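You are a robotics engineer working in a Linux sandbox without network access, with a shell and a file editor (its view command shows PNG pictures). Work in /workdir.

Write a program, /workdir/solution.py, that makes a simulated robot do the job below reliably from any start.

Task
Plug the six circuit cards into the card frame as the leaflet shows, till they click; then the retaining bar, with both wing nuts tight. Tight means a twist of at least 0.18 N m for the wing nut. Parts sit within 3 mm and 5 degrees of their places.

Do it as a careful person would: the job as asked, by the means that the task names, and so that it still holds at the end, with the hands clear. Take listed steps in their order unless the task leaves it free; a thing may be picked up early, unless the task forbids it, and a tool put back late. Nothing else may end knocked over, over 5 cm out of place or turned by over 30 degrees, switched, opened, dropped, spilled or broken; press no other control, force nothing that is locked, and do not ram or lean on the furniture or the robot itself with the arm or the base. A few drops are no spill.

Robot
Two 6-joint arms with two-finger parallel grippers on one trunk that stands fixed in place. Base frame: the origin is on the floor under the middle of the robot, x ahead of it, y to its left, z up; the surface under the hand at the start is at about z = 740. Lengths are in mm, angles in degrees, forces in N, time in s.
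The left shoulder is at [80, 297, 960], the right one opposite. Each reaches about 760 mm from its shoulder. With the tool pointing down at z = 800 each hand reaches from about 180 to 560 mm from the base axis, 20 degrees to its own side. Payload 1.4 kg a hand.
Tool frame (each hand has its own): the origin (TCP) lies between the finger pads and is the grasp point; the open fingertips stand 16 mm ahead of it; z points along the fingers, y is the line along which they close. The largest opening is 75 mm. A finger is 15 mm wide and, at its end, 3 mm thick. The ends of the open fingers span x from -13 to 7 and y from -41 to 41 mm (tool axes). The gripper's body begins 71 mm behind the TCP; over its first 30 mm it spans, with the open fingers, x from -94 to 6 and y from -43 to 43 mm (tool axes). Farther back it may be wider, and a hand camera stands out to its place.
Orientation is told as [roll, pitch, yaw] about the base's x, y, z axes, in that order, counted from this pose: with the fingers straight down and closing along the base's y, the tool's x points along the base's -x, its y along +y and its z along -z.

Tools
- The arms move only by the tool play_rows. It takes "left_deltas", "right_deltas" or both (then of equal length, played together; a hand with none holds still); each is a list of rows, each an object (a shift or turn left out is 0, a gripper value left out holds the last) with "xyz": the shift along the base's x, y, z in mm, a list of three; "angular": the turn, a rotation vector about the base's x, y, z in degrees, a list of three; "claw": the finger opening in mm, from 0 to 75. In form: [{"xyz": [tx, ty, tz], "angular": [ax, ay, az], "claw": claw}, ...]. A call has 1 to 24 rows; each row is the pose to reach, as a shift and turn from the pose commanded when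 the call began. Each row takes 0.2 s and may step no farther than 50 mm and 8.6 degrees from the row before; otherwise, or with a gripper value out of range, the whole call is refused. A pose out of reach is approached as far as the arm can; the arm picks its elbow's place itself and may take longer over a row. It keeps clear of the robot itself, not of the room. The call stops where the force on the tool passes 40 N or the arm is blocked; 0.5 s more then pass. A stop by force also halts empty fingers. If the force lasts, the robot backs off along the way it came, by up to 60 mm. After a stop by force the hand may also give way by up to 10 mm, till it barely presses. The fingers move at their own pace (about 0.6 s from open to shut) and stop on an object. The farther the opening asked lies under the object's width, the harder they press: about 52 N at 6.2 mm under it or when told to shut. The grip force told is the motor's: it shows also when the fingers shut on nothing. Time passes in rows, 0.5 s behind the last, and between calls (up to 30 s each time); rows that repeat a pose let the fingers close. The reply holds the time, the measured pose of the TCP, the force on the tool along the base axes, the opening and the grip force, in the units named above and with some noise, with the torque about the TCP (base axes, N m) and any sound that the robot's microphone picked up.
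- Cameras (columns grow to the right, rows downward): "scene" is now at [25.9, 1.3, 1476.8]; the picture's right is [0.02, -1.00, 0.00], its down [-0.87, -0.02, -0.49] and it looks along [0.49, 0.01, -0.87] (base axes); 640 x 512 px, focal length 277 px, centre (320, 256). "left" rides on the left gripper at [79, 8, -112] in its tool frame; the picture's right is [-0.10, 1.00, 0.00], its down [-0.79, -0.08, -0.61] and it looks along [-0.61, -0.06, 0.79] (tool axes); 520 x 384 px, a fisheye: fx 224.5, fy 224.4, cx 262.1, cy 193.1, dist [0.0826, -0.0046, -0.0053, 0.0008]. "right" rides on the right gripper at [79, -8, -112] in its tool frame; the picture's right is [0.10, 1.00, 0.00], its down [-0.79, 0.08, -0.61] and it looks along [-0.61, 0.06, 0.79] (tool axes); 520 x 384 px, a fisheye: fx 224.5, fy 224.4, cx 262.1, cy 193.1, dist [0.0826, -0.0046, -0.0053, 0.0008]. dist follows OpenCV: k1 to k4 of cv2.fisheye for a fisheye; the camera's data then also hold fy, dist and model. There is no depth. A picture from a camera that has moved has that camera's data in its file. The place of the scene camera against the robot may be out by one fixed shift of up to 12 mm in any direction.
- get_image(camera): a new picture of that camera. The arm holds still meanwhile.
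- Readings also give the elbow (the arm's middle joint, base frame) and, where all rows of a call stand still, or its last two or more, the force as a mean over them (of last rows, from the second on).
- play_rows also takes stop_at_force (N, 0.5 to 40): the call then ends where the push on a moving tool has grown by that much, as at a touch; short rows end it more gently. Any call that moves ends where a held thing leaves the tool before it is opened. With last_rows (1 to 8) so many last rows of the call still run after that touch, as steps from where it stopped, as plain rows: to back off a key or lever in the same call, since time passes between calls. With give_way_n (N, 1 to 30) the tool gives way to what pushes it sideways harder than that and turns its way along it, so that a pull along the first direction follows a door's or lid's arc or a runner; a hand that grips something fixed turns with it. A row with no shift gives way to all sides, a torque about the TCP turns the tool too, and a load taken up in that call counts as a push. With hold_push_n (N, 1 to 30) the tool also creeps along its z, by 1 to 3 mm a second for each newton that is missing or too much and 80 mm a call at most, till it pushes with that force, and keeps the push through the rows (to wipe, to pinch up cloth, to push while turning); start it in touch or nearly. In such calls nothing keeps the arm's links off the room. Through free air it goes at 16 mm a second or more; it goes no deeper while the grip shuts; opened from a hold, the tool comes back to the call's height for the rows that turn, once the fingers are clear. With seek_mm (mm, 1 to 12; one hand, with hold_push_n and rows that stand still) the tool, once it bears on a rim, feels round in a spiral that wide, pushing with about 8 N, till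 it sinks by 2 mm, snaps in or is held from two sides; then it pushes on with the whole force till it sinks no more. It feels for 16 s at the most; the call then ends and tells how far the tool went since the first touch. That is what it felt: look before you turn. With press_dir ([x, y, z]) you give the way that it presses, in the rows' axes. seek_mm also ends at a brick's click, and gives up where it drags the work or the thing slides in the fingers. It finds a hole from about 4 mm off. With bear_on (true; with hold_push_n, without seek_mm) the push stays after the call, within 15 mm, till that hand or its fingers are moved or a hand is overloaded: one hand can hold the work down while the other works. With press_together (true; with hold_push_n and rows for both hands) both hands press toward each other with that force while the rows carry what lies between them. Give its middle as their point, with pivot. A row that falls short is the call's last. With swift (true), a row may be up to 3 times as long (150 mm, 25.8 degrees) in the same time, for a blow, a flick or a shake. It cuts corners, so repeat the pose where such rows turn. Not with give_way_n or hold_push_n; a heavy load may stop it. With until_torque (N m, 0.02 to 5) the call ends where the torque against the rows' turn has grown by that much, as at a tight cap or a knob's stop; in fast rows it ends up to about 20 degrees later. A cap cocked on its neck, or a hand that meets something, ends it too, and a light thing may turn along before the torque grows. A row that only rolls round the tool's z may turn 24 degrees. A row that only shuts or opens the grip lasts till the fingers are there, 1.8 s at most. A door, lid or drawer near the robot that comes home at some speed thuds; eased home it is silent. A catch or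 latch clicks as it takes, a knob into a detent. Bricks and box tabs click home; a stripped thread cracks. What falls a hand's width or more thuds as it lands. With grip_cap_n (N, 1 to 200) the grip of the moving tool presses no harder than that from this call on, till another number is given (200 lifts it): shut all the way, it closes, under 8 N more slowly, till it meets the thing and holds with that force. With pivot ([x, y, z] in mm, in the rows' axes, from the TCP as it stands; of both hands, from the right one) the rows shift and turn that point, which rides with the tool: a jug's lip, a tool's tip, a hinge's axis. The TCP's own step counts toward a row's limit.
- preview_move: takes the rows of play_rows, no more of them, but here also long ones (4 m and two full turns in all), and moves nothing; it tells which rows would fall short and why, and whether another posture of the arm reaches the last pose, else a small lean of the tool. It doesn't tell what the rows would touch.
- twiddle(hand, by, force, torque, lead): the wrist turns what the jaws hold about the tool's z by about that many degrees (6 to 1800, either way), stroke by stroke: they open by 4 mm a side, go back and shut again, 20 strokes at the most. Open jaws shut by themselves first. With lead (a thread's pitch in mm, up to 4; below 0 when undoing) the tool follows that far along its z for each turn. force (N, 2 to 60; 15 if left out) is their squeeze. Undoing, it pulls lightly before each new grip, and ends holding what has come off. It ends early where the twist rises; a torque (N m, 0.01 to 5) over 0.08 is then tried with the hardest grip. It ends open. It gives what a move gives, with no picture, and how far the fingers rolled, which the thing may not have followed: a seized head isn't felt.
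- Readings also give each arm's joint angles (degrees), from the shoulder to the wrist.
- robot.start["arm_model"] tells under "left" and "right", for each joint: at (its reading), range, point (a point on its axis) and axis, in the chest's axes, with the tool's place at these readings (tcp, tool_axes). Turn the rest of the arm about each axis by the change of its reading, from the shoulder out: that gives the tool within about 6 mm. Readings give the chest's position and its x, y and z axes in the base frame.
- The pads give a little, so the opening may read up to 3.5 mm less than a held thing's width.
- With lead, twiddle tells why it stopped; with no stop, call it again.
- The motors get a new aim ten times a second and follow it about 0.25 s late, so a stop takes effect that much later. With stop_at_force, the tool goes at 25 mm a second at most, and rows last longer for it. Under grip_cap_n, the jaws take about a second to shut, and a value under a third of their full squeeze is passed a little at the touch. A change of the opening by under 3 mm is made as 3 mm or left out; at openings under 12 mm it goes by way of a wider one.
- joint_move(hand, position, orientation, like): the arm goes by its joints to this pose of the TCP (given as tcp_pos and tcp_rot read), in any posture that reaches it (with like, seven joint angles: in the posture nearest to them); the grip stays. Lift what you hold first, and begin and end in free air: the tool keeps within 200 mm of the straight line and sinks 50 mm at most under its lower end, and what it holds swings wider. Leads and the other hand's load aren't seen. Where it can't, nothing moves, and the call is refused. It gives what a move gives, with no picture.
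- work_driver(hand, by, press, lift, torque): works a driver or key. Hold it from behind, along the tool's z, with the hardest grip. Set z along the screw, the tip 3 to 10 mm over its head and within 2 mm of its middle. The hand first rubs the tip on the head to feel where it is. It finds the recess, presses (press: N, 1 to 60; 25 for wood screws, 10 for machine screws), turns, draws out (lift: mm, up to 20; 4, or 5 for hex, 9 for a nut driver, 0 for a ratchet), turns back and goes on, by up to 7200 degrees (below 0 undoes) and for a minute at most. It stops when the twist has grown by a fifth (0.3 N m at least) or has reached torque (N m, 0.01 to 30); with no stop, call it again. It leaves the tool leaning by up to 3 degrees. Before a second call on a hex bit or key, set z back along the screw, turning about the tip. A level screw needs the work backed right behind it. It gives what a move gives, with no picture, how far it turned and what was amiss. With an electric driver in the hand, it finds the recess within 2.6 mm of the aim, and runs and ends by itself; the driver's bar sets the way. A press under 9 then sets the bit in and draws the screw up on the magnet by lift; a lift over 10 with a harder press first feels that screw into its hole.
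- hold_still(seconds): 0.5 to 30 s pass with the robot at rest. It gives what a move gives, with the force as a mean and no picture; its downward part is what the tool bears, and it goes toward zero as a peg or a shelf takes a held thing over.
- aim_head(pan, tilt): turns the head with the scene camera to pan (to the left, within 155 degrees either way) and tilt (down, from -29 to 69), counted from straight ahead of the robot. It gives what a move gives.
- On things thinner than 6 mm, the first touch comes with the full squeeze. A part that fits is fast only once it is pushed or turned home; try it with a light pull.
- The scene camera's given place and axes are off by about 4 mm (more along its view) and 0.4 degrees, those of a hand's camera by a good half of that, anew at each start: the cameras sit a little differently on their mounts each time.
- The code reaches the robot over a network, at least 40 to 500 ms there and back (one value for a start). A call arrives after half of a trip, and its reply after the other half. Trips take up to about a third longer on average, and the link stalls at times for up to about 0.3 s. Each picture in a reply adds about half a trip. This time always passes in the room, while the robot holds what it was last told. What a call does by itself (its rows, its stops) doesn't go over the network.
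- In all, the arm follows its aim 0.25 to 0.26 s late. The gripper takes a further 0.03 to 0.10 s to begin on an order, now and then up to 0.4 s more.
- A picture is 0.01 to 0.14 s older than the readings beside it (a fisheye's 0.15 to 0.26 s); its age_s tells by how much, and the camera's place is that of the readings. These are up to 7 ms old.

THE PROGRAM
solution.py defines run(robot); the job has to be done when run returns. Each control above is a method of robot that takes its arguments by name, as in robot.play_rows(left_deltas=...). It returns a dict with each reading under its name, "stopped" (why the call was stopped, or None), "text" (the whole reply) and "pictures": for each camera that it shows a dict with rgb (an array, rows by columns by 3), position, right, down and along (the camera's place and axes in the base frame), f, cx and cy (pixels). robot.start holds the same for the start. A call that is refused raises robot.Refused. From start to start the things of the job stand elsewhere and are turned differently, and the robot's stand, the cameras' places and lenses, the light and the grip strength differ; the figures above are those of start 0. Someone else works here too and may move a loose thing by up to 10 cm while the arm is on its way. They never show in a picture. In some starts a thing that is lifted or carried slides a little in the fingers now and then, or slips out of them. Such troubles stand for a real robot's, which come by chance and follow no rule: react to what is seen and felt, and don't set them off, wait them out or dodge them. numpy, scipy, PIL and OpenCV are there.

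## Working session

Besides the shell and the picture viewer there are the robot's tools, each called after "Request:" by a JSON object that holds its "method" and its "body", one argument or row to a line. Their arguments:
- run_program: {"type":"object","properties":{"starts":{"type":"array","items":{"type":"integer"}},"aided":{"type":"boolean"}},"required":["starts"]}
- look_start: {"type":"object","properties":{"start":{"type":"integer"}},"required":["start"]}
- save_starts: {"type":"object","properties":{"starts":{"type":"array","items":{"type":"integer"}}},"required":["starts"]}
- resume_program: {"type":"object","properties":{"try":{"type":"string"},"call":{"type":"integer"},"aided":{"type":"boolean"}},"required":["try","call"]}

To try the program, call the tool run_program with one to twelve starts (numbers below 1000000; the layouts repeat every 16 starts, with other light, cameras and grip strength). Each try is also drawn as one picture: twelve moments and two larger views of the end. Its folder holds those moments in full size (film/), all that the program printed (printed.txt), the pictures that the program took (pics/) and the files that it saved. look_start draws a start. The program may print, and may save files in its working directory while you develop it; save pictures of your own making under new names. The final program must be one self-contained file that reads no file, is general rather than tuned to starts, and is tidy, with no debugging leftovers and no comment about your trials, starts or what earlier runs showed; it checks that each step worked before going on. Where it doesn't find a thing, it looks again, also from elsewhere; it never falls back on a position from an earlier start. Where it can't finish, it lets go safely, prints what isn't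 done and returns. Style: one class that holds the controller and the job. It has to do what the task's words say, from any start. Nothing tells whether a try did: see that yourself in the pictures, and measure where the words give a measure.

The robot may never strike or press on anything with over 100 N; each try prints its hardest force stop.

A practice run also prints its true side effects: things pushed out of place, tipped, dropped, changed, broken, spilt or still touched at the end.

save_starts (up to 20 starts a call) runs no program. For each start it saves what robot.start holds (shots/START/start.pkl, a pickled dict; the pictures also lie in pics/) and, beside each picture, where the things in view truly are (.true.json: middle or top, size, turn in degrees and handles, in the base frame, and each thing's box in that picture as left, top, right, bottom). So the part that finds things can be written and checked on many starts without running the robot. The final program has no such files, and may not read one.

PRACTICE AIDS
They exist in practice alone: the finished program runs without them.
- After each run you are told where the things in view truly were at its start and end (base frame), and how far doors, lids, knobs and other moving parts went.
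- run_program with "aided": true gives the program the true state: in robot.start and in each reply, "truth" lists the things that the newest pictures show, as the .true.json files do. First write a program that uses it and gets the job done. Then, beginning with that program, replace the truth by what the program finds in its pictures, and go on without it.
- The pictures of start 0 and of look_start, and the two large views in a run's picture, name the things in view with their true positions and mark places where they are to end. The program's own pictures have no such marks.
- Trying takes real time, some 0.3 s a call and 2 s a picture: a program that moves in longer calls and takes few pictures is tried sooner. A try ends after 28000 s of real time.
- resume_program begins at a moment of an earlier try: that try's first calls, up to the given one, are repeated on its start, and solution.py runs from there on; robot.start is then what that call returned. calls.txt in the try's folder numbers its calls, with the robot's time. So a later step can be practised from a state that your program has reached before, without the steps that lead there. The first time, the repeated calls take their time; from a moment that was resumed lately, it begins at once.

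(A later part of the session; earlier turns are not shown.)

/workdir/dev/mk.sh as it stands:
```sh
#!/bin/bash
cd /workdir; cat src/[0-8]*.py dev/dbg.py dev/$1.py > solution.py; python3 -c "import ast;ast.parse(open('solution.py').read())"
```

```bash
cd /workdir && cat src/55_move.py src/60_survey.py
```

```text
    # -------------------------------------------------------------- moving

    def play(self, hand, aims, **options):
        """Send joint aims as rows; returns the last reply."""
        arm = self.arms[hand]
        poses = [arm.command]
        for joints in aims:
            start, goal = poses[-1], arm_pose(hand, np.clip(joints, JOINT_LOW - 1, JOINT_HIGH + 1))
            count = int(max(np.divide(gap(start, goal), (48, 8.2)))) + 1
            poses += [between(start, goal, (k + 1) / count) for k in range(count)]
        heard = ''
        for first in range(1, len(poses), 24):
            batch, origin = poses[first:first + 24], arm.command
            rows = [{'xyz': (p[:3, 3] - origin[:3, 3]).tolist(),
                     'angular': vec_of(p[:3, :3] @ origin[:3, :3].T).tolist()} for p in batch]
            reply = self.call('play_rows', **{hand + '_deltas': rows}, **options)
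            heard += reply['text']
            arm.command = batch[-1]
            if reply['stopped'] or 'short by' in reply['text']:
                self.trace('cut')
                arm.command, arm.goal, arm.adrift = arm.read, self.tool(hand), True
                break
        for name, part in self.riders(hand).items():
            if arm.opening < part.width - 4.5:
                raise LookupError(f'the {name} has slipped')
        return Bag(stopped=reply['stopped'], clicked='snap' in heard or 'click' in heard, text=heard)

    def follow(self, hand, path, forces=None, **options):
        """Take the tool through true joint angles, leading each joint by its friction."""
        arm = self.arms[hand]
        last, aims = arm_joints(hand, arm.goal), []
        for k, joints in enumerate(path):
            arm.lead = np.clip(arm.lead + (joints - last) / 0.25, -1, 1)
            arm.target = joints - self.bias(hand, joints - self.state[STATE[hand][:6]])
            extra = 0 if forces is None else yielding(hand, joints, forces[k])
            aims.append(arm.target + JOINT_FRICTION * arm.lead - JOINT_DROOP + arm.trim + extra)
            last = joints
        arm.goal = arm_pose(hand, last)
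        return self.play(hand, aims + aims[-1:], **options)

    def line(self, hand, start, goal, step):
        """Joint angles along a straight line, slowing toward its end."""
        count = int(1.3 * max(np.divide(gap(start, goal), (step, min(step, 6))))) + 2
        shares = np.sin(np.pi / 2 * np.arange(1, count + 1) / count)
        return [arm_joints(hand, between(start, goal, share)) for share in shares]

    def glide(self, hand, goal, step=6.0, **options):
        return self.follow(hand, self.line(hand, self.arms[hand].goal, goal, step), **options)

    def press(self, hand, force, start=(0, 0, 0), rows=4):
        """Stay in place and let the push go from `start` to `force`."""
        joints = arm_joints(hand, self.arms[hand].goal)
        return self.follow(hand, [joints] * rows, np.linspace(start, force, rows + 1)[1:])

    def retrim(self, hand):
        """After a move through free air: allow next time for what the joints fell short."""
        arm = self.arms[hand]
        if not arm.adrift:
            arm.trim = np.clip(arm.trim + 0.35 * (arm.target - arm.joints), -3, 3)

    def grip(self, hand, opening, **options):
        self.call('play_rows', **{hand + '_deltas': [{'claw': float(opening)}]}, **options)
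        return self.arms[hand].opening

    def obstacles(self, but=()):
        frame = self.where('frame')
        blocks = [block(pose(), (-500, 1500), (-1500, 1500), (0, TABLE)),
                  block(frame, (-128, 128), (-62, 61), (0, 31)),
                  block(frame, (-95, 95), (-34, 34), (0, SOCKET_TOP))] + self.walls
        blocks += [block(frame, (-95, 95), (34 * s, 43 * s), (0, GUIDE_TOP)) for s in (-1, 1)]
        for x in STUDS:
            blocks += [block(frame, (x - 6, x + 6), (-6, 6), (0, POST_TOP)),
                       block(frame, (x - 3, x + 3), (-3, 3), (0, STUD_TOP))]
        for name in LANDMARKS[1:]:
            blocks += blocks_of(self.bodies[name], self.where(name))
        for name, part in self.parts.items():
            if part.on not in SIDE and name not in but:
                blocks += blocks_of(part.solids, self.where(name))
        return blocks

    def outline(self, hand):
        """Points on the gripper and on what it holds."""
        load = self.load_of(hand)
        points = gripper_skin(hand, self.arms[hand].opening)
        return np.vstack([points, skin(load, 6)]) if load else points

    def route(self, hand, start, goal):
        """Joint angles from one pose to another that keep as clear of everything as may be."""
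        points, blocks = self.outline(hand), self.obstacles()
        ends = [(end, clearance(hand, points, end, blocks) - 1) for end in (start, goal)]

        def stopover(end, rise, drift):
            for share in np.linspace(1, 0, 11):
                trial = shifted(end, (*drift, share * rise))
                if room_left(hand, trial) > 2:
                    return arm_joints(hand, trial)
            return arm_joints(hand, end)

        def rate(stops, enough):
            path, worst = [], 0.0
            for joints, far in zip(stops, stops[1:]):
                while norm(far - joints) > 1e-6 and worst > enough:
                    here = arm_pose(hand, joints)
                    room = clearance(hand, points, here, blocks)
                    wanted = min([22] + [free + 0.3 * gap(here, end)[0] for end, free in ends])
                    worst = min(worst, room - wanted)
                    speed = gap(here, arm_pose(hand, joints + 0.01 * unit(far - joints)))
                    step = np.clip(0.8 * room, 7, 36)
                    stride = 0.01 / max(np.divide(speed, (step, min(0.4 * step, 7.5))))
                    joints = joints + min(stride, 9, norm(far - joints)) * unit(far - joints)
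                    path.append(joints)
            return worst, path

        first, last = arm_joints(hand, start), arm_joints(hand, goal)
        best = rate([first, last], -np.inf)
        for attempt in range(150):
            if best[0] > -0.5 - attempt / 12:
                break
            drifts = self.random.normal(0, np.clip(attempt - 3, 0, 40), (2, 2))
            rises = [30 * (attempt + 1)] * 2 if attempt < 4 else self.random.uniform(15, 170, 2)
            stops = [stopover(*choice) for choice in zip((start, goal), rises, drifts)]
            if attempt > 4 and attempt % 2:
                stops.insert(1, np.mean(stops, 0) - (0, *self.random.uniform(0, 25, 2), 0, 0, 0))
            best = max(best, rate([first, *stops, last], best[0]), key=lambda way: way[0])
        self.trace('route', best[0], attempt, len(best[1]))
        if best[0] < -17:
            raise RuntimeError(f'the {hand} arm finds no clear way')
        return best[1]

    def travel(self, hand, goal):
        """Go round all obstacles to a pose in free air."""
        arm = self.arms[hand]
        if room_left(hand, goal) < -1:
            raise RuntimeError('a place that the job needs is out of reach')
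        if self.busy != hand:
            self.park()
        self.busy = hand
        for _ in range(3):
            if arm.adrift:
                self.anchor(hand)
            arm.goal = self.tool(hand)
            path = [arm_joints(hand, arm.goal)] + self.route(hand, arm.goal, goal)
            ease = [path[-1] + share * (path[max(len(path) - 2, 0)] - path[-1]) for share in (0.4, 0.1, 0)]
            self.follow(hand, path[1:-1] + ease)
            if not arm.adrift:
                return self.retrim(hand)
        raise RuntimeError(f'the {hand} arm is held up on its way')

    def anchor(self, hand):
        """After a stop the robot's aim is unknown: give it a known one."""
        arm = self.arms[hand]
        here = raised(arm.read, 3)
        angles = Rotation.from_matrix(here[:3, :3] @ DOWN).as_euler('xyz', degrees=True)
        try:
            self.call('joint_move', hand=hand, position=here[:3, 3].tolist(),
                      orientation=angles.tolist(), like=np.insert(arm.joints, 2, 0).tolist())
            arm.command = here
        except self.robot.Refused:
            pass
        arm.adrift, arm.trim = False, np.zeros(6)

    def park(self):
        if self.busy:
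            self.travel(self.busy, parking(self.busy))
        self.busy = None

    def run_in(self, hand, goal, work, height):
        """A pose above the goal from which every joint has some way to go."""
        joints, pivot = arm_joints(hand, goal), carry(goal, work)
        axes = rot_z(bearing_of(hand, pivot))
        starts = [raised(turned(goal, axes @ turn, pivot), height)
                  for turn in product((-3, 3), (-4, -2, 0, 2, 4), (-3, 3))]
        return max(starts, key=lambda start: min(
            room_left(hand, start), (np.abs(arm_joints(hand, start) - joints) / JOINT_FRICTION).min()))

    def home_in(self, hand, wanted, look, work, within, height=12.0, tries=3):
        """Repeat one and the same approach till the camera shows the tool where it is wanted.

        `work` holds the points (tool frame) that matter, `within` the level and the upright
        miss that they may have. Returns whether they got there.
        """
        def there():
            miss = carry(self.tool(hand), work) - carry(wanted(), work)
            self.trace('miss', miss, self.arms[hand].target - self.arms[hand].joints)
            return norm(miss[:, :2], axis=1).max() < within[0] and np.abs(miss[:, 2]).max() < within[1]

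        offset = inv(wanted()) @ self.run_in(hand, wanted(), np.mean(work, 0), height + 6)
        for _, repeat in product(range(tries), range(4)):
            goal = wanted()
            above = raised(goal, 0.6 * height)
            self.follow(hand, self.line(hand, self.arms[hand].goal, goal @ offset, 14)
                        + self.line(hand, goal @ offset, above, 6)[:-1] + self.line(hand, above, goal, 3))
            if self.arms[hand].adrift or gap(self.tool(hand), goal)[0] > 11:
                self.glide(hand, raised(self.tool(hand), 25))
                raise RuntimeError(f'something is in the way of the {hand} hand')
            self.retrim(hand)
            if repeat == 3 or there():
                look()
                if there():
                    return True
        return False

    # -------------------------------------------------------------- finding things

    def overview(self, names=LANDMARKS):
        """Find large things with the head camera, the arms being out of its way."""
        sides = {'frame': 0, 'card board': 230, 'clamp board': -250}
        scores = dict.fromkeys(names, 0.0)
        for pan, tilt in ((0, 60), (20, 55), (-20, 55), (0, 69)):
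            self.call('aim_head', pan=pan, tilt=tilt)
            view = view_of(self.call('get_image', camera='scene')['pictures']['scene'])
            for name in [name for name in names if scores[name] < 0.42]:
                model = self.model(name)
                height = 30 if name == 'frame' else BOARD_TOP
                rough = match(view, view.pose, model, flat(430, sides[name], TABLE), height,
                              190, 230, range(0, 360, 12), 5)[0][1]
                score, where = max((match(view, view.pose, model, rough @ flat(0, 0, 0, flip), height,
                                          190, 25, range(-9, 10, 3), 3.5)[0] for flip in (0, 180)),
                                   key=lambda result: result[0])
                self.trace('overview', name, score, where[:2, 3], yaw_of(where))
                if score > scores[name]:
                    self.relocate(name, where)
                    scores[name] = score
            if min(scores.values()) > 0.42:
                return
        if min(scores.values()) < 0.25:
            raise RuntimeError(f'the {min(scores, key=scores.get)} is not to be seen')

    def vantage(self, hand, spot, yaw, height, least_lean=0):
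        """A reachable pose at about this height from which the camera has a spot in view."""
        points, blocks = self.outline(hand), self.obstacles()
        heading = rot_z(yaw)[:, 0]
        inward = -rot_z(bearing_of(hand, spot))[:, 0]
        for back, ahead, lean in sorted(product(range(0, 300, 20), range(0, 130, 20), range(least_lean, 31, 10)),
                                        key=lambda choice: np.dot(choice, (1, 1.1, 3))):
            place = np.array([spot[0] + ahead, spot[1], height]) + back * inward + (30 - 2.0 * lean) * heading
            view = aim(place, yaw, lean)
            if room_left(hand, view) > 6 and clearance(hand, points, view, blocks) > 18:
                return view
        raise RuntimeError('no place to look from')

    def survey(self):
        """Find the frame and the boards, then look closely with the hands."""
        for hand, arm in self.arms.items():
            self.follow(hand, np.linspace(arm_joints(hand, arm.goal), arm_joints(hand, parking(hand)), 14)[1:])
        self.overview()
        boards = np.array([self.where(name)[:3, 3] for name in LANDMARKS[1:]])
        self.front, self.back, self.side = boards[:, 0].min() - 140, boards[:, 0].mean() + 235, boards[1, 1] - 200
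        self.walls = [block(pose(), (self.back, 1200), (-900, 900), (0, TABLE + 270)),
                      block(pose(), (0, 900), (-1000, self.side), (0, TABLE + 110)),
                      block(pose(), (-150, 70), (-110, 110), (0, 1500)),
                      block(pose(), (-150, 155), (-425, 425), (0, 855))]
        self.walls += [block(pose(), (-10, 110), (245 * s, 355 * s), (0, 1000)) for s in (-1, 1)]

    def inspect(self, hand, name, turn=0.0, height=930.0, spot=(0, 0, 0), lean=0):
        """Look at a large thing from above; if it isn't there, find it again."""
        for attempt in range(4):
            place = carry(self.where(name), spot)
            yaw = bearing_of(hand, place) + turn + 25 * (attempt // 2)
            self.travel(hand, self.vantage(hand, place, yaw, height, lean))
            view = self.look(hand)
            if name in view.sighted or self.regain(view, name):
                return view
            self.park()
            self.overview([name])
        raise RuntimeError(f'the {name} cannot be made out')

    def regain(self, view, name):
        """Search a picture widely for a large thing that has been moved."""
        model = self.model(name)
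        seen = self.scan(view, name, model, 125, range(-42, 43, 6))
        found = fit_edges([(view.beyond, np.eye(4))], model, seen, [10] * 3 + [4] * 3, (12, 6, 3))
        self.trace('regain', name, found)
        if found.quality < 0.6 or found.count < 200:
            return False
        self.relocate(name, self.camera(view) @ found.pose)
        return self.sight(view, name)

    def face_frame(self):
        """Tell the frame's ends apart: the sockets' dark slits run out toward the red panel."""
        lead = 0.0
        for turn in (0, 50, -50):
            view = self.inspect('left', 'frame', turn)
            model, seen = self.model('frame'), inv(self.camera(view)) @ self.where('frame')
            for x in SLOTS:
                front, rear = (colours_at(view.beyond, model, seen, [(x, s * y, SOCKET_TOP) for y in range(20, 33)])
                               for s in (-1, 1))
                if min(len(front), len(rear)) > 4:
                    lead += np.log((rear[:, 1].mean() + 5) / (front[:, 1].mean() + 5))
            self.trace('facing', lead)
            if abs(lead) > 1.2:
                break
        if lead < 0:
            self.state[STATE['frame'][2]] += 180
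            self.unsettle('frame', 1, 0.2)

    def sort_cards(self):
        """Tell which card stands in which holder, and which way it faces."""
        shades, faces = [[] for _ in HOLDERS], [{-1: [], 1: []} for _ in HOLDERS]
        for side in (1, -1):
            board = self.where('card board')
            turn = wrap(yaw_of(board) + 90 * (1 + side) - bearing_of('left', board[:3, 3]))
            view = self.inspect('left', 'card board', np.clip(turn, -80, 80), 925, (20 * side, -30, 0), 20)
            model = self.model('card board')
            seen = inv(self.camera(view)) @ self.where('card board')
            wood = np.median(colours_at(view.beyond, model, seen, list(product(
                range(-70, 71, 10), (-140, -35, -25, 90, 130), [BOARD_TOP]))), 0)
            view.beyond.image = view.image * (COLOURS['wood'][:3] / wood).astype(np.float32)
            for k, (x, y) in enumerate(HOLDERS):
                shades[k] += list(colours_at(view.beyond, model, seen, list(product(
                    [x + 6 * side], y + np.arange(-20, 21, 2), [BOARD_TOP + 72]))))
                faces[k][side] += list(colours_at(view.beyond, model, seen, list(product(
                    [x + 3 * side], y + np.arange(-30, 31, 1.5), BOARD_TOP + np.arange(30, 46, 1.5)))))
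        looks = opponent(np.array([np.median(shade or [COLOURS['unknown'][:3]], 0) for shade in shades]))
        known = opponent(np.array([COLOURS[colour][:3] for colour in LEAFLET]) * (0.66, 0.54, 0.43))
        costs = norm((known[:, None] - looks) * (0.7, 1, 1), axis=2)
        for colour, k in zip(LEAFLET, linear_sum_assignment(costs)[1]):
            ahead, behind = (studded(faces[k][side]) for side in (1, -1))
            self.trace('card', colour, k, costs[:, k], ahead, behind, len(faces[k][1]), len(faces[k][-1]), np.median(shades[k], 0))
            card = self.parts[colour]
            card.solids, card.plain = card_solids(colour), True
            card.pose = (flat(*HOLDERS[k], BOARD_TOP, 0 if ahead > behind else 180)
                         @ pose((-0.2, 0, 0), rot_y(2.0)))
```

```bash
cd /workdir && cat src/65_hold.py src/70_cards.py src/72_bar.py src/80_job.py
```

```text
    # -------------------------------------------------------------- taking hold

    def locate(self, view, name):
        """Follow a resting part in a picture."""
        part = self.parts[name]
        found = self.refit(view, name, part.at_rest)
        if found.quality < part.least_quality:
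            raise LookupError(f'the {name} is not where it was')
        part.pose = found.pose

    def track(self, view, name, sure=True):
        """Follow a held part, which may slide or swing in the fingers."""
        part = self.parts[name]
        pads = inv(part.pose) @ pose((0, 0, 10))
        swings = [turned(np.eye(4), swing * pads[:3, 1], pads[:3, 3]) for swing in (-6, -3, 3, 6)]
        tight = [0.5, 0.3, 0.3, 0.3, 0.4, 0.3] if sure else [1.5, 1, 1, 0.7, 1.5, 0.7]
        found = self.refit(view, name, spread_about(pads, tight), (3, 3), [] if sure else swings[1:3])
        if found.quality < part.least_quality + 0.17:
            moved = self.refit(view, name, spread_about(pads, [3, 1, 3, 1, 5, 1]), (5, 3), swings)
            found = moved if moved.quality > found.quality + 0.06 else found
        if found.quality > part.least_quality - 0.08:
            part.pose = found.pose

    def take(self, hand, name, grip, opening, rise):
        """Grip a resting part, with the tool at `grip` in its frame, and lift it."""
        part, arm = self.parts[name], self.arms[hand]

        def wanted():
            return self.where(name) @ grip

        def look():
            self.locate(self.look(hand), name)

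        self.grip(hand, opening)
        self.travel(hand, raised(wanted(), 25))
        look()
        self.home_in(hand, wanted, look, [(0, 0, 10)], part.leeway)
        self.trace('at', step_of(inv(wanted()) @ self.tool(hand)))
        width = self.grip(hand, 0)
        self.trace('width', width)
        if abs(width - part.width) > 4:
            self.grip(hand, opening)
            self.glide(hand, raised(arm.goal, 25))
            raise LookupError(f'the {name} is not between the fingers')
        support = part.on
        self.attach(name, hand)
        part.pose = before = squared(part.pose, part.axis)
        self.glide(hand, raised(arm.goal, rise), 6)
        if support in LANDMARKS:
            self.unsettle(support, 1.5, 0.5)
        self.track(self.look(hand), name, sure=False)
        self.trace('in hand', step_of(self.parts[name].pose @ inv(before)))

    def steer(self, name, place, points, within, height, mark='frame'):
        """Bring a held part to `place()`, judged by some of its points; says whether it got there."""
        part = self.parts[name]
        hand = part.on

        def wanted():
            return place() @ inv(part.pose)

        def look():
            view = self.look(hand)
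            self.track(view, name)
            if mark and mark not in view.sighted and not self.regain(view, mark):
                self.inspect(hand, mark, height=980)
                self.travel(hand, raised(wanted(), height + 5))

        self.travel(hand, raised(wanted(), height + 5))
        look()
        return self.home_in(hand, wanted, look, carry(part.pose, points), within, height)

    def lower(self, name, place, step=3.0):
        """Move a held part straight to a place; returns how far above it the part stays."""
        hand = self.parts[name].on
        self.glide(hand, place @ inv(self.parts[name].pose), step)
        self.trace('lowered', step_of(inv(place) @ self.where(name)), self.reply.get(hand + '_contact_force'))
        return self.where(name)[2, 3] - place[2, 3]

    def thread(self, name, place, holes):
        """Bring a held part's holes down over the studs' tips; says whether they went."""
        hand = self.parts[name].on

        def through():
            return carry(self.where(name), holes)[:, 2].max() < TABLE + STUD_TOP - 3.3

        for attempt in range(8):
            aside = self.random.normal(0, 0.25 * max(attempt - 1, 0), 3) * (1, 1, 0)
            self.steer(name, lambda: shifted(place(STUD_TOP + 2.5), aside), holes, (1.0, 2), 10)
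            self.lower(name, shifted(place(STUD_TOP - 8.5), aside), 2)
            if through():
                self.track(self.look(hand), name)
                self.trace('holes', carry(inv(place(STUD_TOP)) @ self.where(name), holes))
                if through():
                    return True
            self.glide(hand, raised(self.arms[hand].goal, 20))
        return False

    def let_go(self, name, support, opening, where=None, rise=25.0):
        hand = self.parts[name].on
        self.attach(name, support, where)
        self.grip(hand, opening)
        self.glide(hand, raised(self.arms[hand].goal, rise), 8)

    # -------------------------------------------------------------- the cards

    def slot(self, colour, height=CARD_HOME):
        return self.where('frame') @ pose((SLOTS[LEAFLET.index(colour)], 0, height))

    def card_grip(self, colour):
        """The hand, and the grip on the handle's ends, that reach both holder and slot best."""
        options = []
        for hand, yaw, lean in product(SIDE, (0, 180), range(0, 41, 5)):
            grip = pinch((0, 0, 71.5), yaw, lean, 5.5)
            take = self.where(colour) @ grip
            room = min(room_left(hand, p) for p in (
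                take, raised(take, 35), self.slot(colour) @ grip, self.slot(colour, 92) @ grip))
            high = room_left(hand, self.slot(colour, 125) @ grip)
            options.append((lean / 10 + max(12 - room, 0) / 2 + 2 * (high < 2) + 2 * (hand == 'right') + self.whim(),
                            hand, yaw, lean, room, grip))
        best = min(options, key=lambda option: option[0])
        self.trace('grip', colour, *best[:5])
        return best[1], best[-1]

    def plug_card(self, colour):
        """One go at a card; says whether it is home."""
        card = self.parts[colour]
        if card.on not in SIDE:
            hand, grip = self.card_grip(colour)
            self.take(hand, colour, grip, CARD_OPENING, 30)
        hand, corners = card.on, [(0, -38, CARD_TAB), (0, 38, CARD_TAB)]
        self.steer(colour, lambda: self.slot(colour, GUIDE_TOP - 3), corners, (1.3, 3), 10)
        if self.lower(colour, self.slot(colour, GUIDE_TOP - 21)) < 10 and self.lower(colour, self.slot(colour)) < 22:
            for force in (20, 27):
                clicked = self.press(hand, (0, 0, -force), rows=8).clicked
                self.trace('pushed', clicked, self.reply.get(hand + '_contact_force'))
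                self.press(hand, (0, 0, 0), (0, 0, -force))
                self.track(self.look(hand), colour)
                miss = (inv(self.slot(colour)) @ self.where(colour))[:3, 3]
                self.trace('end', step_of(inv(self.slot(colour)) @ self.where(colour)))
                if miss[2] < (3.0 if clicked else 0.8):
                    self.let_go(colour, 'frame', CARD_OPENING, self.slot(colour))
                    return True
        self.lower(colour, self.slot(colour, GUIDE_TOP + 8))
        return False

    # -------------------------------------------------------------- the bar

    def bar_grip(self):
        """The hand, grip and way round that reach both the bar and the studs best."""
        options = []
        for hand, yaw, flip, lean in product(SIDE, (0, 180), (0, 180), range(0, 46, 5)):
            grip = pinch((36 if yaw else -36, 0, BAR_THICKNESS / 2), yaw, lean, 7)
            take, put = self.where('bar') @ grip, self.where('frame') @ flat(0, 0, POST_TOP, flip) @ grip
            room = min(room_left(hand, p) for p in (take, raised(take, 35), put, raised(put, 38)))
            options.append((lean / 10 + max(12 - room, 0) / 2 + self.whim(), hand, yaw, lean, room, flip, grip))
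        best = min(options, key=lambda option: option[0])
        self.trace('grip', *best[:6])
        return best[1], best[-1], best[-2]

    def lay_bar(self, name):
        """One go at the bar; says whether it lies on both posts."""
        bar = self.parts[name]
        if bar.on not in SIDE:
            hand, grip, bar.flip = self.bar_grip()
            self.locate(self.inspect(hand, bar.on, spot=bar.pose[:3, 3]), name)
            self.take(hand, name, grip, BAR_OPENING, 30)
        hand, holes = bar.on, [(x, 0, 0) for x in STUDS]

        def place(height):
            return self.where('frame') @ flat(0, 0, height, bar.flip)

        if self.thread(name, place, holes):
            for depth in (1, 7):
                self.lower(name, place(POST_TOP - depth), 2)
                self.track(self.look(hand), name)
                miss = carry(inv(place(POST_TOP)) @ self.where(name), holes) - holes
                self.trace('end', miss)
                if np.abs(miss).max() < 3.5:
                    self.let_go(name, 'frame', BAR_OPENING, place(POST_TOP))
                    return True
            self.lower(name, place(STUD_TOP + 10))
        return False

    # -------------------------------------------------------------- the job

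    def recover(self, name):
        """Find a part again that is not where it was believed to be."""
        raise RuntimeError('no recovery yet')

    def persist(self, step, name):
        self.setbacks = 0
        for _ in range(10):
            try:
                if step(name):
                    return
            except LookupError as trouble:
                self.trace('LOST', repr(trouble))
                self.recover(name)
            except RuntimeError as trouble:
                self.trace('SETBACK', repr(trouble))
                self.setbacks += 1
        raise RuntimeError(f'the {name} will not go in its place')

    def work(self):
        steps = ([(self.plug_card, colour) for colour in LEAFLET] + [(self.lay_bar, 'bar')]
                 + [(self.fasten, nut) for nut in NUTS])
        self.survey()
        self.face_frame()
        self.sort_cards()
        while steps:
            self.save('before ' + steps[0][1])
            self.persist(*steps[0])
            steps.pop(0)
        self.park()
```

```bash
cd /workdir && cat src/74_nuts.py src/76_screw.py
```

```text
    # -------------------------------------------------------------- finding and standing the nuts

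    def nut_places(self, view, middle, half):
        """Places round `middle` where a picture shows something like a lying or standing nut."""
        camera, bare = self.camera(view), Bag(**{**vars(view.beyond), 'free': view.beyond.free.copy()})
        for name in LANDMARKS:
            solids = [s for s in self.bodies[name] if s.edges and s.colour != 'wood'] + self.load_of(name)
            if name != 'clamp board':
                hide(bare, solids, inv(camera) @ self.where(name), 2)
        rests = [rest for rest in nut_rests() if round(tilt_of(rest)) in (0, 90) and rest[2, 3] < 9]
        places = likely_places(bare, camera, model_of(nut_solids(), 1.3), rests,
                               np.r_[middle[:2], TABLE + 14], half)
        self.trace('places', [(round(s, 2), p[:2].round()) for s, p in places[:4]])
        return [(score, place) for score, place in places
                if score > 0.17 and self.front < place[0] < self.back and place[1] > self.side]

    def nearest_board(self, place):
        return min(LANDMARKS[1:], key=lambda board: norm(self.where(board)[:2, 3] - place[:2]))

    def study(self, name, place, hand=None):
        """Make out from two sides how a nut lies at a place; says whether one is there."""
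        hand = hand or min(SIDE, key=lambda side: range_of(side, place) + 60 * SIDE[side])
        support = self.nearest_board(place)
        spot, views = carry(inv(self.where(support)), place) * (1, 1, 0), []
        self.grip(hand, NUT_OPENING)
        for turn in (-45, 45):
            place = carry(self.where(support), spot)
            self.travel(hand, self.vantage(hand, place, bearing_of(hand, place) + turn, 805))
            view = self.look(hand)
            views.append((view.beyond, inv(self.where(support)) @ self.camera(view)))
            for _, seen in self.nut_places(view, carry(self.where(support), spot), 45)[:2 - len(views)]:
                spot = carry(inv(self.where(support)), seen) * (1, 1, 0)
        score, found = best_rest(views, model_of(nut_solids(), 1.3), nut_rests(), spot)
        self.trace('study', name, score, found, tilt_of(found.pose), found.pose[:3, 3])
        if score < 0.22 or found.quality < 0.42:
            return False
        level = inv(found.pose) @ pose(carry(found.pose, NUT_MIDDLE))
        self.parts[name] = Bag(solids=nut_solids(), on=support, pose=found.pose, plain=False, spacing=1.3,
                               least_quality=0.42, axis=0, width=31.8, leeway=(2.0, 2.4),
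                               at_rest=spread_about(level, [2, 2, 0.3, 1, 1, 3]))
        return True

    def find_nuts(self, names):
        """Search the clamp board and round it for loose nuts."""
        places = []
        for y in (-125, 0, 115):
            view = self.inspect('right', 'clamp board', 0, 900, (0, y, 0))
            board = self.where('clamp board')
            places += [(score, carry(inv(board), place))
                       for score, place in self.nut_places(view, carry(board, (0, y, 0)), 200)]
        tried, names = [], list(names)
        for _, spot in sorted(places, key=lambda place: -place[0]):
            if names and all(norm(spot - other) > 25 for other in tried):
                tried.append(spot)
                if self.study(names[0], carry(self.where('clamp board'), spot)):
                    names.pop(0)

    def tip_grips(self, hand, name, where, leans=range(-35, 46, 5)):
        """The ways to take a nut at `where` by its wing tips, as (cost, grip), best first."""
        points, blocks = gripper_skin(hand, NUT_OPENING), self.obstacles(but=[name])
        grips = []
        for side, lean in product((1, -1), leans):
            across = side * where[:3, 0]
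            yaw, slant = np.degrees([np.arctan2(-across[0], across[1]), np.arcsin(across[2])])
            for share in (1, 0.5) if abs(slant) > 8 else (0,):
                turn = rot_z(yaw) @ rot_x(share * slant) @ rot_y(-lean) @ DOWN
                tool = pose(carry(where, NUT_WINGS), turn) @ pose((-0.7, 0, 4 - FINGERTIP))
                room = min(room_left(hand, tool), room_left(hand, raised(tool, 30)))
                lifts = [] if room < 3 else np.arange(-3, 5.1, 0.5)
                lift = next((z for z in lifts if clearance(hand, points, raised(tool, z), blocks) > 1.2), None)
                if lift is not None:
                    cost = (0.5 * max(lift, 0) + abs(slant) * (1 - share) / 10 + max(12 - room, 0) / 3
                            + abs(lean) / 60 + self.whim())
                    grips.append((cost, inv(where) @ raised(tool, lift)))
        return sorted(grips, key=lambda grip: grip[0])

    def free_spots(self, name):
        """Places on the clamp board or the table with room for a nut."""
        blocks, board = self.obstacles(but=[name]), inv(self.where('clamp board'))
        halo = np.vstack([ring(0, 0, 4, radius, 12) for radius in (8, 16, 24)])
        spots = []
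        for x, y in product(np.arange(self.front + 55, 600, 30), range(-450, 451, 30)):
            on_board = (np.abs(carry(board, (x, y, 0))[:2]) < (62, 132)).all()
            spot = np.array([x, y, TABLE + BOARD_TOP * on_board])
            if distance(halo, pose(spot), blocks) > 3.5:
                spots.append(spot)
        return spots

    def set_down_plan(self, name, hand, grip, tilt, fits):
        """A free place, as (cost, pose), where a nut held by `grip` can rest at about this tilt."""
        held = squared(inv(grip), 0)
        miss, lean = lean_for(grip, tilt)
        if miss > 17:
            return None
        rest = resting(nut_solids(), (aim((0, 0, 0), 0, lean) @ held)[:3, :3])
        here, options = self.where(name)[:3, 3], []
        for spot, turn in product(self.free_spots(name), range(-90, 91, 15)):
            where = flat(*spot, bearing_of(hand, spot) + turn) @ rest
            room = room_left(hand, raised(where @ inv(held), 25))
            if room > 5:
                options.append((miss / 8 + max(18 - room, 0) / 6 + norm(spot - here) / 200
                                + (spot[2] < TABLE + 1) + self.whim(), where))
        points, blocks = gripper_skin(hand, NUT_OPENING), self.obstacles(but=[name])
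        return next((option for option in sorted(options, key=lambda option: option[0])[:400]
                     if clearance(hand, points, option[1] @ inv(held), blocks) > 0.5
                     and fits(option[1])), None)

    def set_down(self, name, grip, target):
        """Put the held nut down at a place on a board or the table."""
        support = self.nearest_board(target[:3, 3])
        target = inv(self.where(support)) @ target
        tool = target @ inv(squared(inv(grip), 0))
        corners = np.vstack([solid.corners for solid in nut_solids()])

        def place(height):
            where = tool @ self.parts[name].pose
            sunk = carry(target, corners)[:, 2].min() - carry(where, corners)[:, 2].min()
            return self.where(support) @ raised(where, sunk + height)

        self.steer(name, lambda: place(4), [(0, 0, 0)], (5, 1.5), 12, None)
        self.lower(name, place(-0.5), 2)
        self.let_go(name, support, NUT_OPENING)

    def next_move(self, name, reaches):
        """What to do with a nut that is bound for a stud.

        It goes there at once if a hand can hold it upright over the stud. Otherwise it is stood
        where a hand can take it so, stood anywhere, or laid ready for being stood up.
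        """
        nut = self.parts[name]

        def onto_stud(hand, grip):
            miss, lean = lean_for(grip, 0)
            for reach in reaches:
                if (reach.hand, reach.lean) == (hand, lean) and miss < 6 and reach.rooms.max() > 3:
                    costs = np.maximum(14 - reach.rooms, 0) / 2 + np.abs(TURNS) / 90 + lean / 20
                    return costs.min(), aim((0, 0, 0), reach.headings[costs.argmin()], lean)

        def fits(where):
            return any(onto_stud(reach.hand, grip) for reach in reaches if reach.rooms.max() > 6
                       for _, grip in self.tip_grips(reach.hand, name, where, [reach.lean]))

        def ready(hand, where):
            return any(lean_for(grip, 0)[0] < 17 for _, grip in self.tip_grips(hand, name, where, (-35, -30, 40, 45)))

        holds = [(0, nut.on, inv(nut.pose))] if nut.on in SIDE else sorted(
            ((cost, hand, grip) for hand in SIDE for cost, grip in self.tip_grips(hand, name, self.where(name))),
            key=lambda hold: hold[0])
        for stage in (onto_stud,
                      lambda hand, grip: self.set_down_plan(name, hand, grip, 0, fits),
                      lambda hand, grip: self.set_down_plan(name, hand, grip, 0, lambda where: True),
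                      lambda hand, grip: self.set_down_plan(name, hand, grip, 90, lambda where: ready(hand, where))):
            moves = []
            for cost, hand, grip in holds:
                plan = (len(moves) < 3 or stage is onto_stud) and stage(hand, grip)
                if plan:
                    moves.append(Bag(cost=cost + plan[0], hand=hand, grip=grip, target=plan[1],
                                     onto_stud=stage is onto_stud))
            if moves:
                return min(moves, key=lambda move: move.cost)
        raise RuntimeError(f'the {name} lies out of reach')

    # -------------------------------------------------------------- screwing the nuts on

    def on_stud(self, x, height, heading, lean):
        """The tool's pose round a nut that is at this height on a stud."""
        wings = carry(self.where('frame'), np.add((x, 0, height), NUT_WINGS))
        return pinch(wings, heading, lean, 7.5) @ pose((0.8, 0, 0))

    def reaches(self, x):
        """For each hand and lean, the room that the arm has at a stud, heading by heading."""
        blocks, reaches = self.obstacles(but=NUTS), []
        for hand, lean in product(SIDE, range(0, 46, 5)):
            body = gripper_skin(hand, NUT_OPENING)
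            headings = bearing_of(hand, carry(self.where('frame'), (x, 0, 0))) + TURNS
            rooms = []
            for tool in (self.on_stud(x, NUT_SEAT, heading, lean) for heading in headings):
                room = min(room_left(hand, tool), room_left(hand, raised(tool, 25)) + 2)
                rooms.append(room if room < 0 else min(room, clearance(hand, body[body[:, 2] < -20], tool, blocks) - 3))
            reaches.append(Bag(hand=hand, lean=lean, headings=headings, rooms=np.array(rooms)))
        return reaches

    def stroke_plan(self, reaches):
        """The hand, lean, first heading and sweep of the best strokes at a stud, or None."""
        plans = []
        for reach, sweep in product(reaches, (90, 180)):
            for k in range(sweep // 10, len(TURNS) - 1):
                room = min(*reach.rooms[k - sweep // 10:k + 1], reach.rooms[k + 1] + 4)
                cost = (reach.lean / 20 + max(12 - room, 0) / 2 + 2.0 * (sweep == 90)
                        + abs(TURNS[k] - sweep / 2) / 200 + self.whim())
                if room > 2:
                    plans.append(Bag(cost=cost, room=room, hand=reach.hand, lean=reach.lean,
                                     first=reach.headings[k], sweep=sweep))
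        return min(plans, key=lambda plan: plan.cost, default=None)

    def twist(self, hand):
        """The clockwise torque about the vertical, by the reading and by how far the joints trail."""
        arm = self.arms[hand]
        jacobian = arm_jacobian(hand, arm.joints)
        jacobian[:3] = np.degrees(jacobian[:3]) / 1000
        lag = np.degrees(jacobian.T / JOINT_STIFFNESS[:, None])
        likely = np.diag(np.square([1.5, 1.5, 2.0, 0.04, 0.04, 0.6]))
        noise = np.diag(np.square([0.15, 0.4, 0.5, 0.5, 0.25, 0.2]))
        wrench = likely @ lag.T @ np.linalg.solve(lag @ likely @ lag.T + noise, arm.target - arm.joints)
        self.trace('twist', -wrench[5], arm.torque[2], arm.opening)
        return (arm.torque[2] - wrench[5]) / 2

    def watch_nut(self, hand, name, x):
        """Look at a nut on a stud and correct its height and turn."""
        nut = self.parts[name]
        found = self.refit(self.look(hand), name, [0.5, 0.5, 1.0, 0.5, 0.5, 4], (4, 3))
        if found.quality < nut.least_quality + 0.1:
            turns = [flat(0, 0, 0, turn) for turn in range(15, 180, 15)]
            found = self.refit(self.look(hand), name, [0.5, 0.5, 1.5, 0.5, 0.5, 90], (4, 3), turns)
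        self.trace('nut', found.pose[:3, 3], nut.pose[2, 3], yaw_of(self.where('frame') @ found.pose))
        if found.quality < nut.least_quality:
            raise LookupError(f'the {name} is not on its stud')
        height = np.clip(0.7 * nut.pose[2, 3] + 0.3 * found.pose[2, 3], NUT_SEAT, NUT_LOOSE)
        turn = wrap(yaw_of(inv(nut.pose) @ found.pose), 180)
        nut.pose = flat(x, 0, height, yaw_of(nut.pose) + (turn if abs(turn) > 6 else 0))

    def screw(self, name, x, plan):
        """Turn a nut down its stud, stroke by stroke; says whether it ends tight."""
        hand, nut = plan.hand, self.parts[name]
        heading, twists, total = plan.first, [0.05], 0.0

        def tool(heading):
            return self.on_stud(x, nut.pose[2, 3], heading, plan.lean)

        def swing(start, end, step, height):
            headings = np.linspace(start, end, int(abs(end - start) / step) + 2)[1:]
            self.follow(hand, [arm_joints(hand, raised(tool(h), height)) for h in headings])

        self.grip(hand, NUT_OPENING)
        self.travel(hand, raised(tool(heading), 25))
        self.watch_nut(hand, name, x)
        while total < 3600:
            yaw = yaw_of(self.where(name))
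            start = plan.first + 10 - (plan.first + 10 - yaw) % 90
            by_tips = abs(wrap(start - yaw, 180)) > 45
            end = plan.first - (plan.sweep if by_tips else 90)
            if start - heading > 30:
                swing(heading, start - 15, 8, 6)
            self.home_in(hand, lambda: tool(start), lambda: by_tips and self.watch_nut(hand, name, x),
                         [(0, 0, 9)], (2.2, 1.8), 5)
            width = self.grip(hand, 0)
            self.trace('GRIP', by_tips, width, start - plan.first, total, step_of(inv(tool(start)) @ self.tool(hand)))
            before, heading, extra = self.tool(hand), start, 0.0
            while heading > end + 1 and extra < TIGHT:
                step = min(heading - end, 180 if nut.pose[2, 3] > NUT_SEAT + 1.5 else 23 if extra < 0.09 else 5)
                swing(heading, heading - step, 7, -1.5)
                heading -= step
                twists.append(self.twist(hand))
                extra = twists[-1] - np.median(twists)
            turn = wrap(yaw_of(self.tool(hand) @ inv(before)) + 90) - 90
            total -= turn
            nut.pose = nut.pose @ flat(0, 0, max(turn * PITCH / 360, NUT_SEAT - nut.pose[2, 3]), turn)
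            self.grip(hand, NUT_OPENING)
            if extra >= TIGHT and nut.pose[2, 3] < NUT_SEAT + 1.5:
                self.trace('TIGHT', total, extra)
                self.glide(hand, raised(self.arms[hand].goal, 25), 8)
                return True
        return False

    def fasten(self, name):
        """One go at a wing nut; says whether it is tight."""
        x = STUDS[NUTS.index(name)]
        reaches = self.reaches(x)
        plan = self.stroke_plan(reaches)
        self.trace('plan', plan)
        if plan is None:
            raise RuntimeError('a stud is out of reach')
        if name not in self.parts:
            self.find_nuts([nut for nut in NUTS if nut not in self.parts])
        if name not in self.parts:
            raise RuntimeError(f'the {name} is not to be seen')
        nut = self.parts[name]
        if nut.on != 'frame':
            move = self.next_move(name, reaches)
            self.trace('MOVE', move.hand, move.onto_stud, move.cost, move.target[:3, 3], tilt_of(move.target), arm_joints(move.hand, self.where(name) @ move.grip).round())
            if nut.on not in SIDE:
                self.take(move.hand, name, move.grip, NUT_OPENING, 25)
            if not move.onto_stud:
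                self.set_down(name, move.grip, move.target)
                if not self.study(name, self.where(name)[:3, 3]):
                    raise LookupError(f'the {name} did not stay where it was put')
                return False

            def place(height):
                return flat(*carry(self.where('frame'), (x, 0, height)), yaw_of(move.target @ nut.pose))

            if not self.thread(name, place, [(0, 0, 0)]):
                return False
            self.let_go(name, 'frame', NUT_OPENING, place(NUT_LOOSE))
        return self.screw(name, x, plan)
```

```bash
cd /workdir && dev/mk.sh xnuts && ls runs | tail -8 && cat dev/o1.py dev/off.py dev/ed.py
```

```text
027_start0
027_start5
028_start0
028_start5
029_start48
029_start50
030_start48
030_start50
exec(open('/workdir/dev/off.py').read())
L={0:((412,32,-55),(391,292),(395,-247)),1:((443,101,168),(437,314),(415,-202)),2:((442,33,-131),(491,278),(476,-236)),3:((495,-63,-50),(489,185),(493,-324)),4:((402,-33,83),(501,224),(477,-276)),5:((304,74,-33),(316,318),(348,-161)),6:((395,10,162),(386,239),(370,-316)),7:((462,-70,97),(493,181),(491,-321)),8:((426,61,148),(443,308),(425,-208)),9:((452,140,-175),(497,323),(490,-170)),10:((392,-31,-115),(423,236),(424,-284)),11:((527,-30,-9),(532,170),(521,-316)),12:((365,-87,-23),(382,156),(394,-337)),13:((469,80,-27),(497,307),(471,-207)),14:((469,-125,-9),(476,101),(479,-345)),15:((427,31,-70),(434,292),(448,-249))}
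def setup(k,f='/workdir/runs/030_start48/before first wing nut.pkl'):
    j=load(f); fr,cb,cl=L[k]
    j.state[48:51]=fr; j.state[51:53]=cb; j.state[54:56]=cl
    j.front,j.back,j.side=min(cb[0],cl[0])-140,(cb[0]+cl[0])/2+235,cl[1]-200
    j.walls[0]=block(pose(),(j.back,1200),(-900,900),(0,TABLE+270)); j.walls[1]=block(pose(),(0,900),(-1000,j.side),(0,TABLE+110))
    return j
if __name__=='__main__':
  for k in L:
    j=setup(k); out=[]
    for x in STUDS:
        t=time.time(); R=j.reaches(x); p=j.stroke_plan(R)
        out.append('None' if p is None else '%s lean %d sweep %d room %.0f cost %.1f'%(p.hand,p.lean,p.sweep,p.room,p.cost))
        out.append('R%.0f'%max(r.rooms.max() for r in R if r.hand=='right'))
    print(k,out,round(time.time()-t,1))
"""Offline: load a saved job state."""
import pickle,glob,time,sys
exec(''.join(open(f).read() for f in sorted(glob.glob('/workdir/src/[0-8]*.py'))))
np.set_printoptions(precision=1,suppress=True,linewidth=200)
def load(f):
    j=CardFrameJob.__new__(CardFrameJob); j.__dict__.update(pickle.load(open(f,'rb'))); j.setbacks=0; return j
def sub(f,a,b):
    f='/workdir/src/'+[x for x in __import__('os').listdir('/workdir/src') if x.startswith(f)][0]
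    s=open(f).read(); assert s.count(a)==1,(f,a,s.count(a)); open(f,'w').write(s.replace(a,b))
```

Request:
{"method": "resume_program", "body": {
  "try": "030_start48",
  "call": 166,
  "aided": true
}}

```text
start 48: the program ran to its end; ended at 1224 s after 403 calls; force stops 0; side effects: none; picture: runs/031_start48/film.png
truly, at the start (base frame, mm): card frame middle [412.0, 32.0, 804.0], turned -55.0 degrees; retaining bar middle [398.0, -212.0, 765.0], turned -4.0 degrees; yellow circuit card middle [421.0, 290.0, 789.0], turned -88.0 degrees; blue circuit card middle [303.0, 237.0, 789.0], turned -88.0 degrees; red circuit card middle [422.0, 246.0, 789.0], turned 92.0 degrees; white circuit card middle [300.0, 337.0, 789.0], turned -88.0 degrees; green circuit card middle [420.0, 340.0, 789.0], turned -88.0 degrees; black circuit card middle [301.0, 287.0, 789.0], turned -88.0 degrees; wing nut middle [309.0, -161.0, 756.0], turned 174.0 degrees; wing nut middle [502.0, -302.0, 756.0], turned -125.0 degrees; slotted board middle [391.0, 292.0, 753.0], turned -88.0 degrees; clamp board middle [395.0, -247.0, 751.0], turned -94.0 degrees
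truly, at the end (base frame, mm): card frame middle [411.0, 32.0, 804.0], turned -55.0 degrees; retaining bar middle [412.0, 33.0, 853.0], turned -55.0 degrees; yellow circuit card middle [361.0, 105.0, 810.0], turned -55.0 degrees; blue circuit card middle [382.0, 76.0, 810.0], turned -55.0 degrees; red circuit card middle [402.0, 46.0, 810.0], turned -55.0 degrees; white circuit card middle [423.0, 17.0, 810.0], turned -55.0 degrees; green circuit card middle [444.0, -13.0, 810.0], turned -55.0 degrees; black circuit card middle [464.0, -43.0, 809.0], turned -55.0 degrees; wing nut middle [344.0, 129.0, 866.0], turned -157.0 degrees; wing nut middle [479.0, -64.0, 866.0], turned 83.0 degrees; putty tin middle [470.0, -475.0, 757.0], turned -100.0 degrees; slotted board middle [391.0, 292.0, 753.0], turned -88.0 degrees; clamp board middle [396.0, -247.0, 751.0], turned -94.0 degrees; record brush middle [565.0, -475.0, 759.0], turned -8.0 degrees
ALL DONE
```

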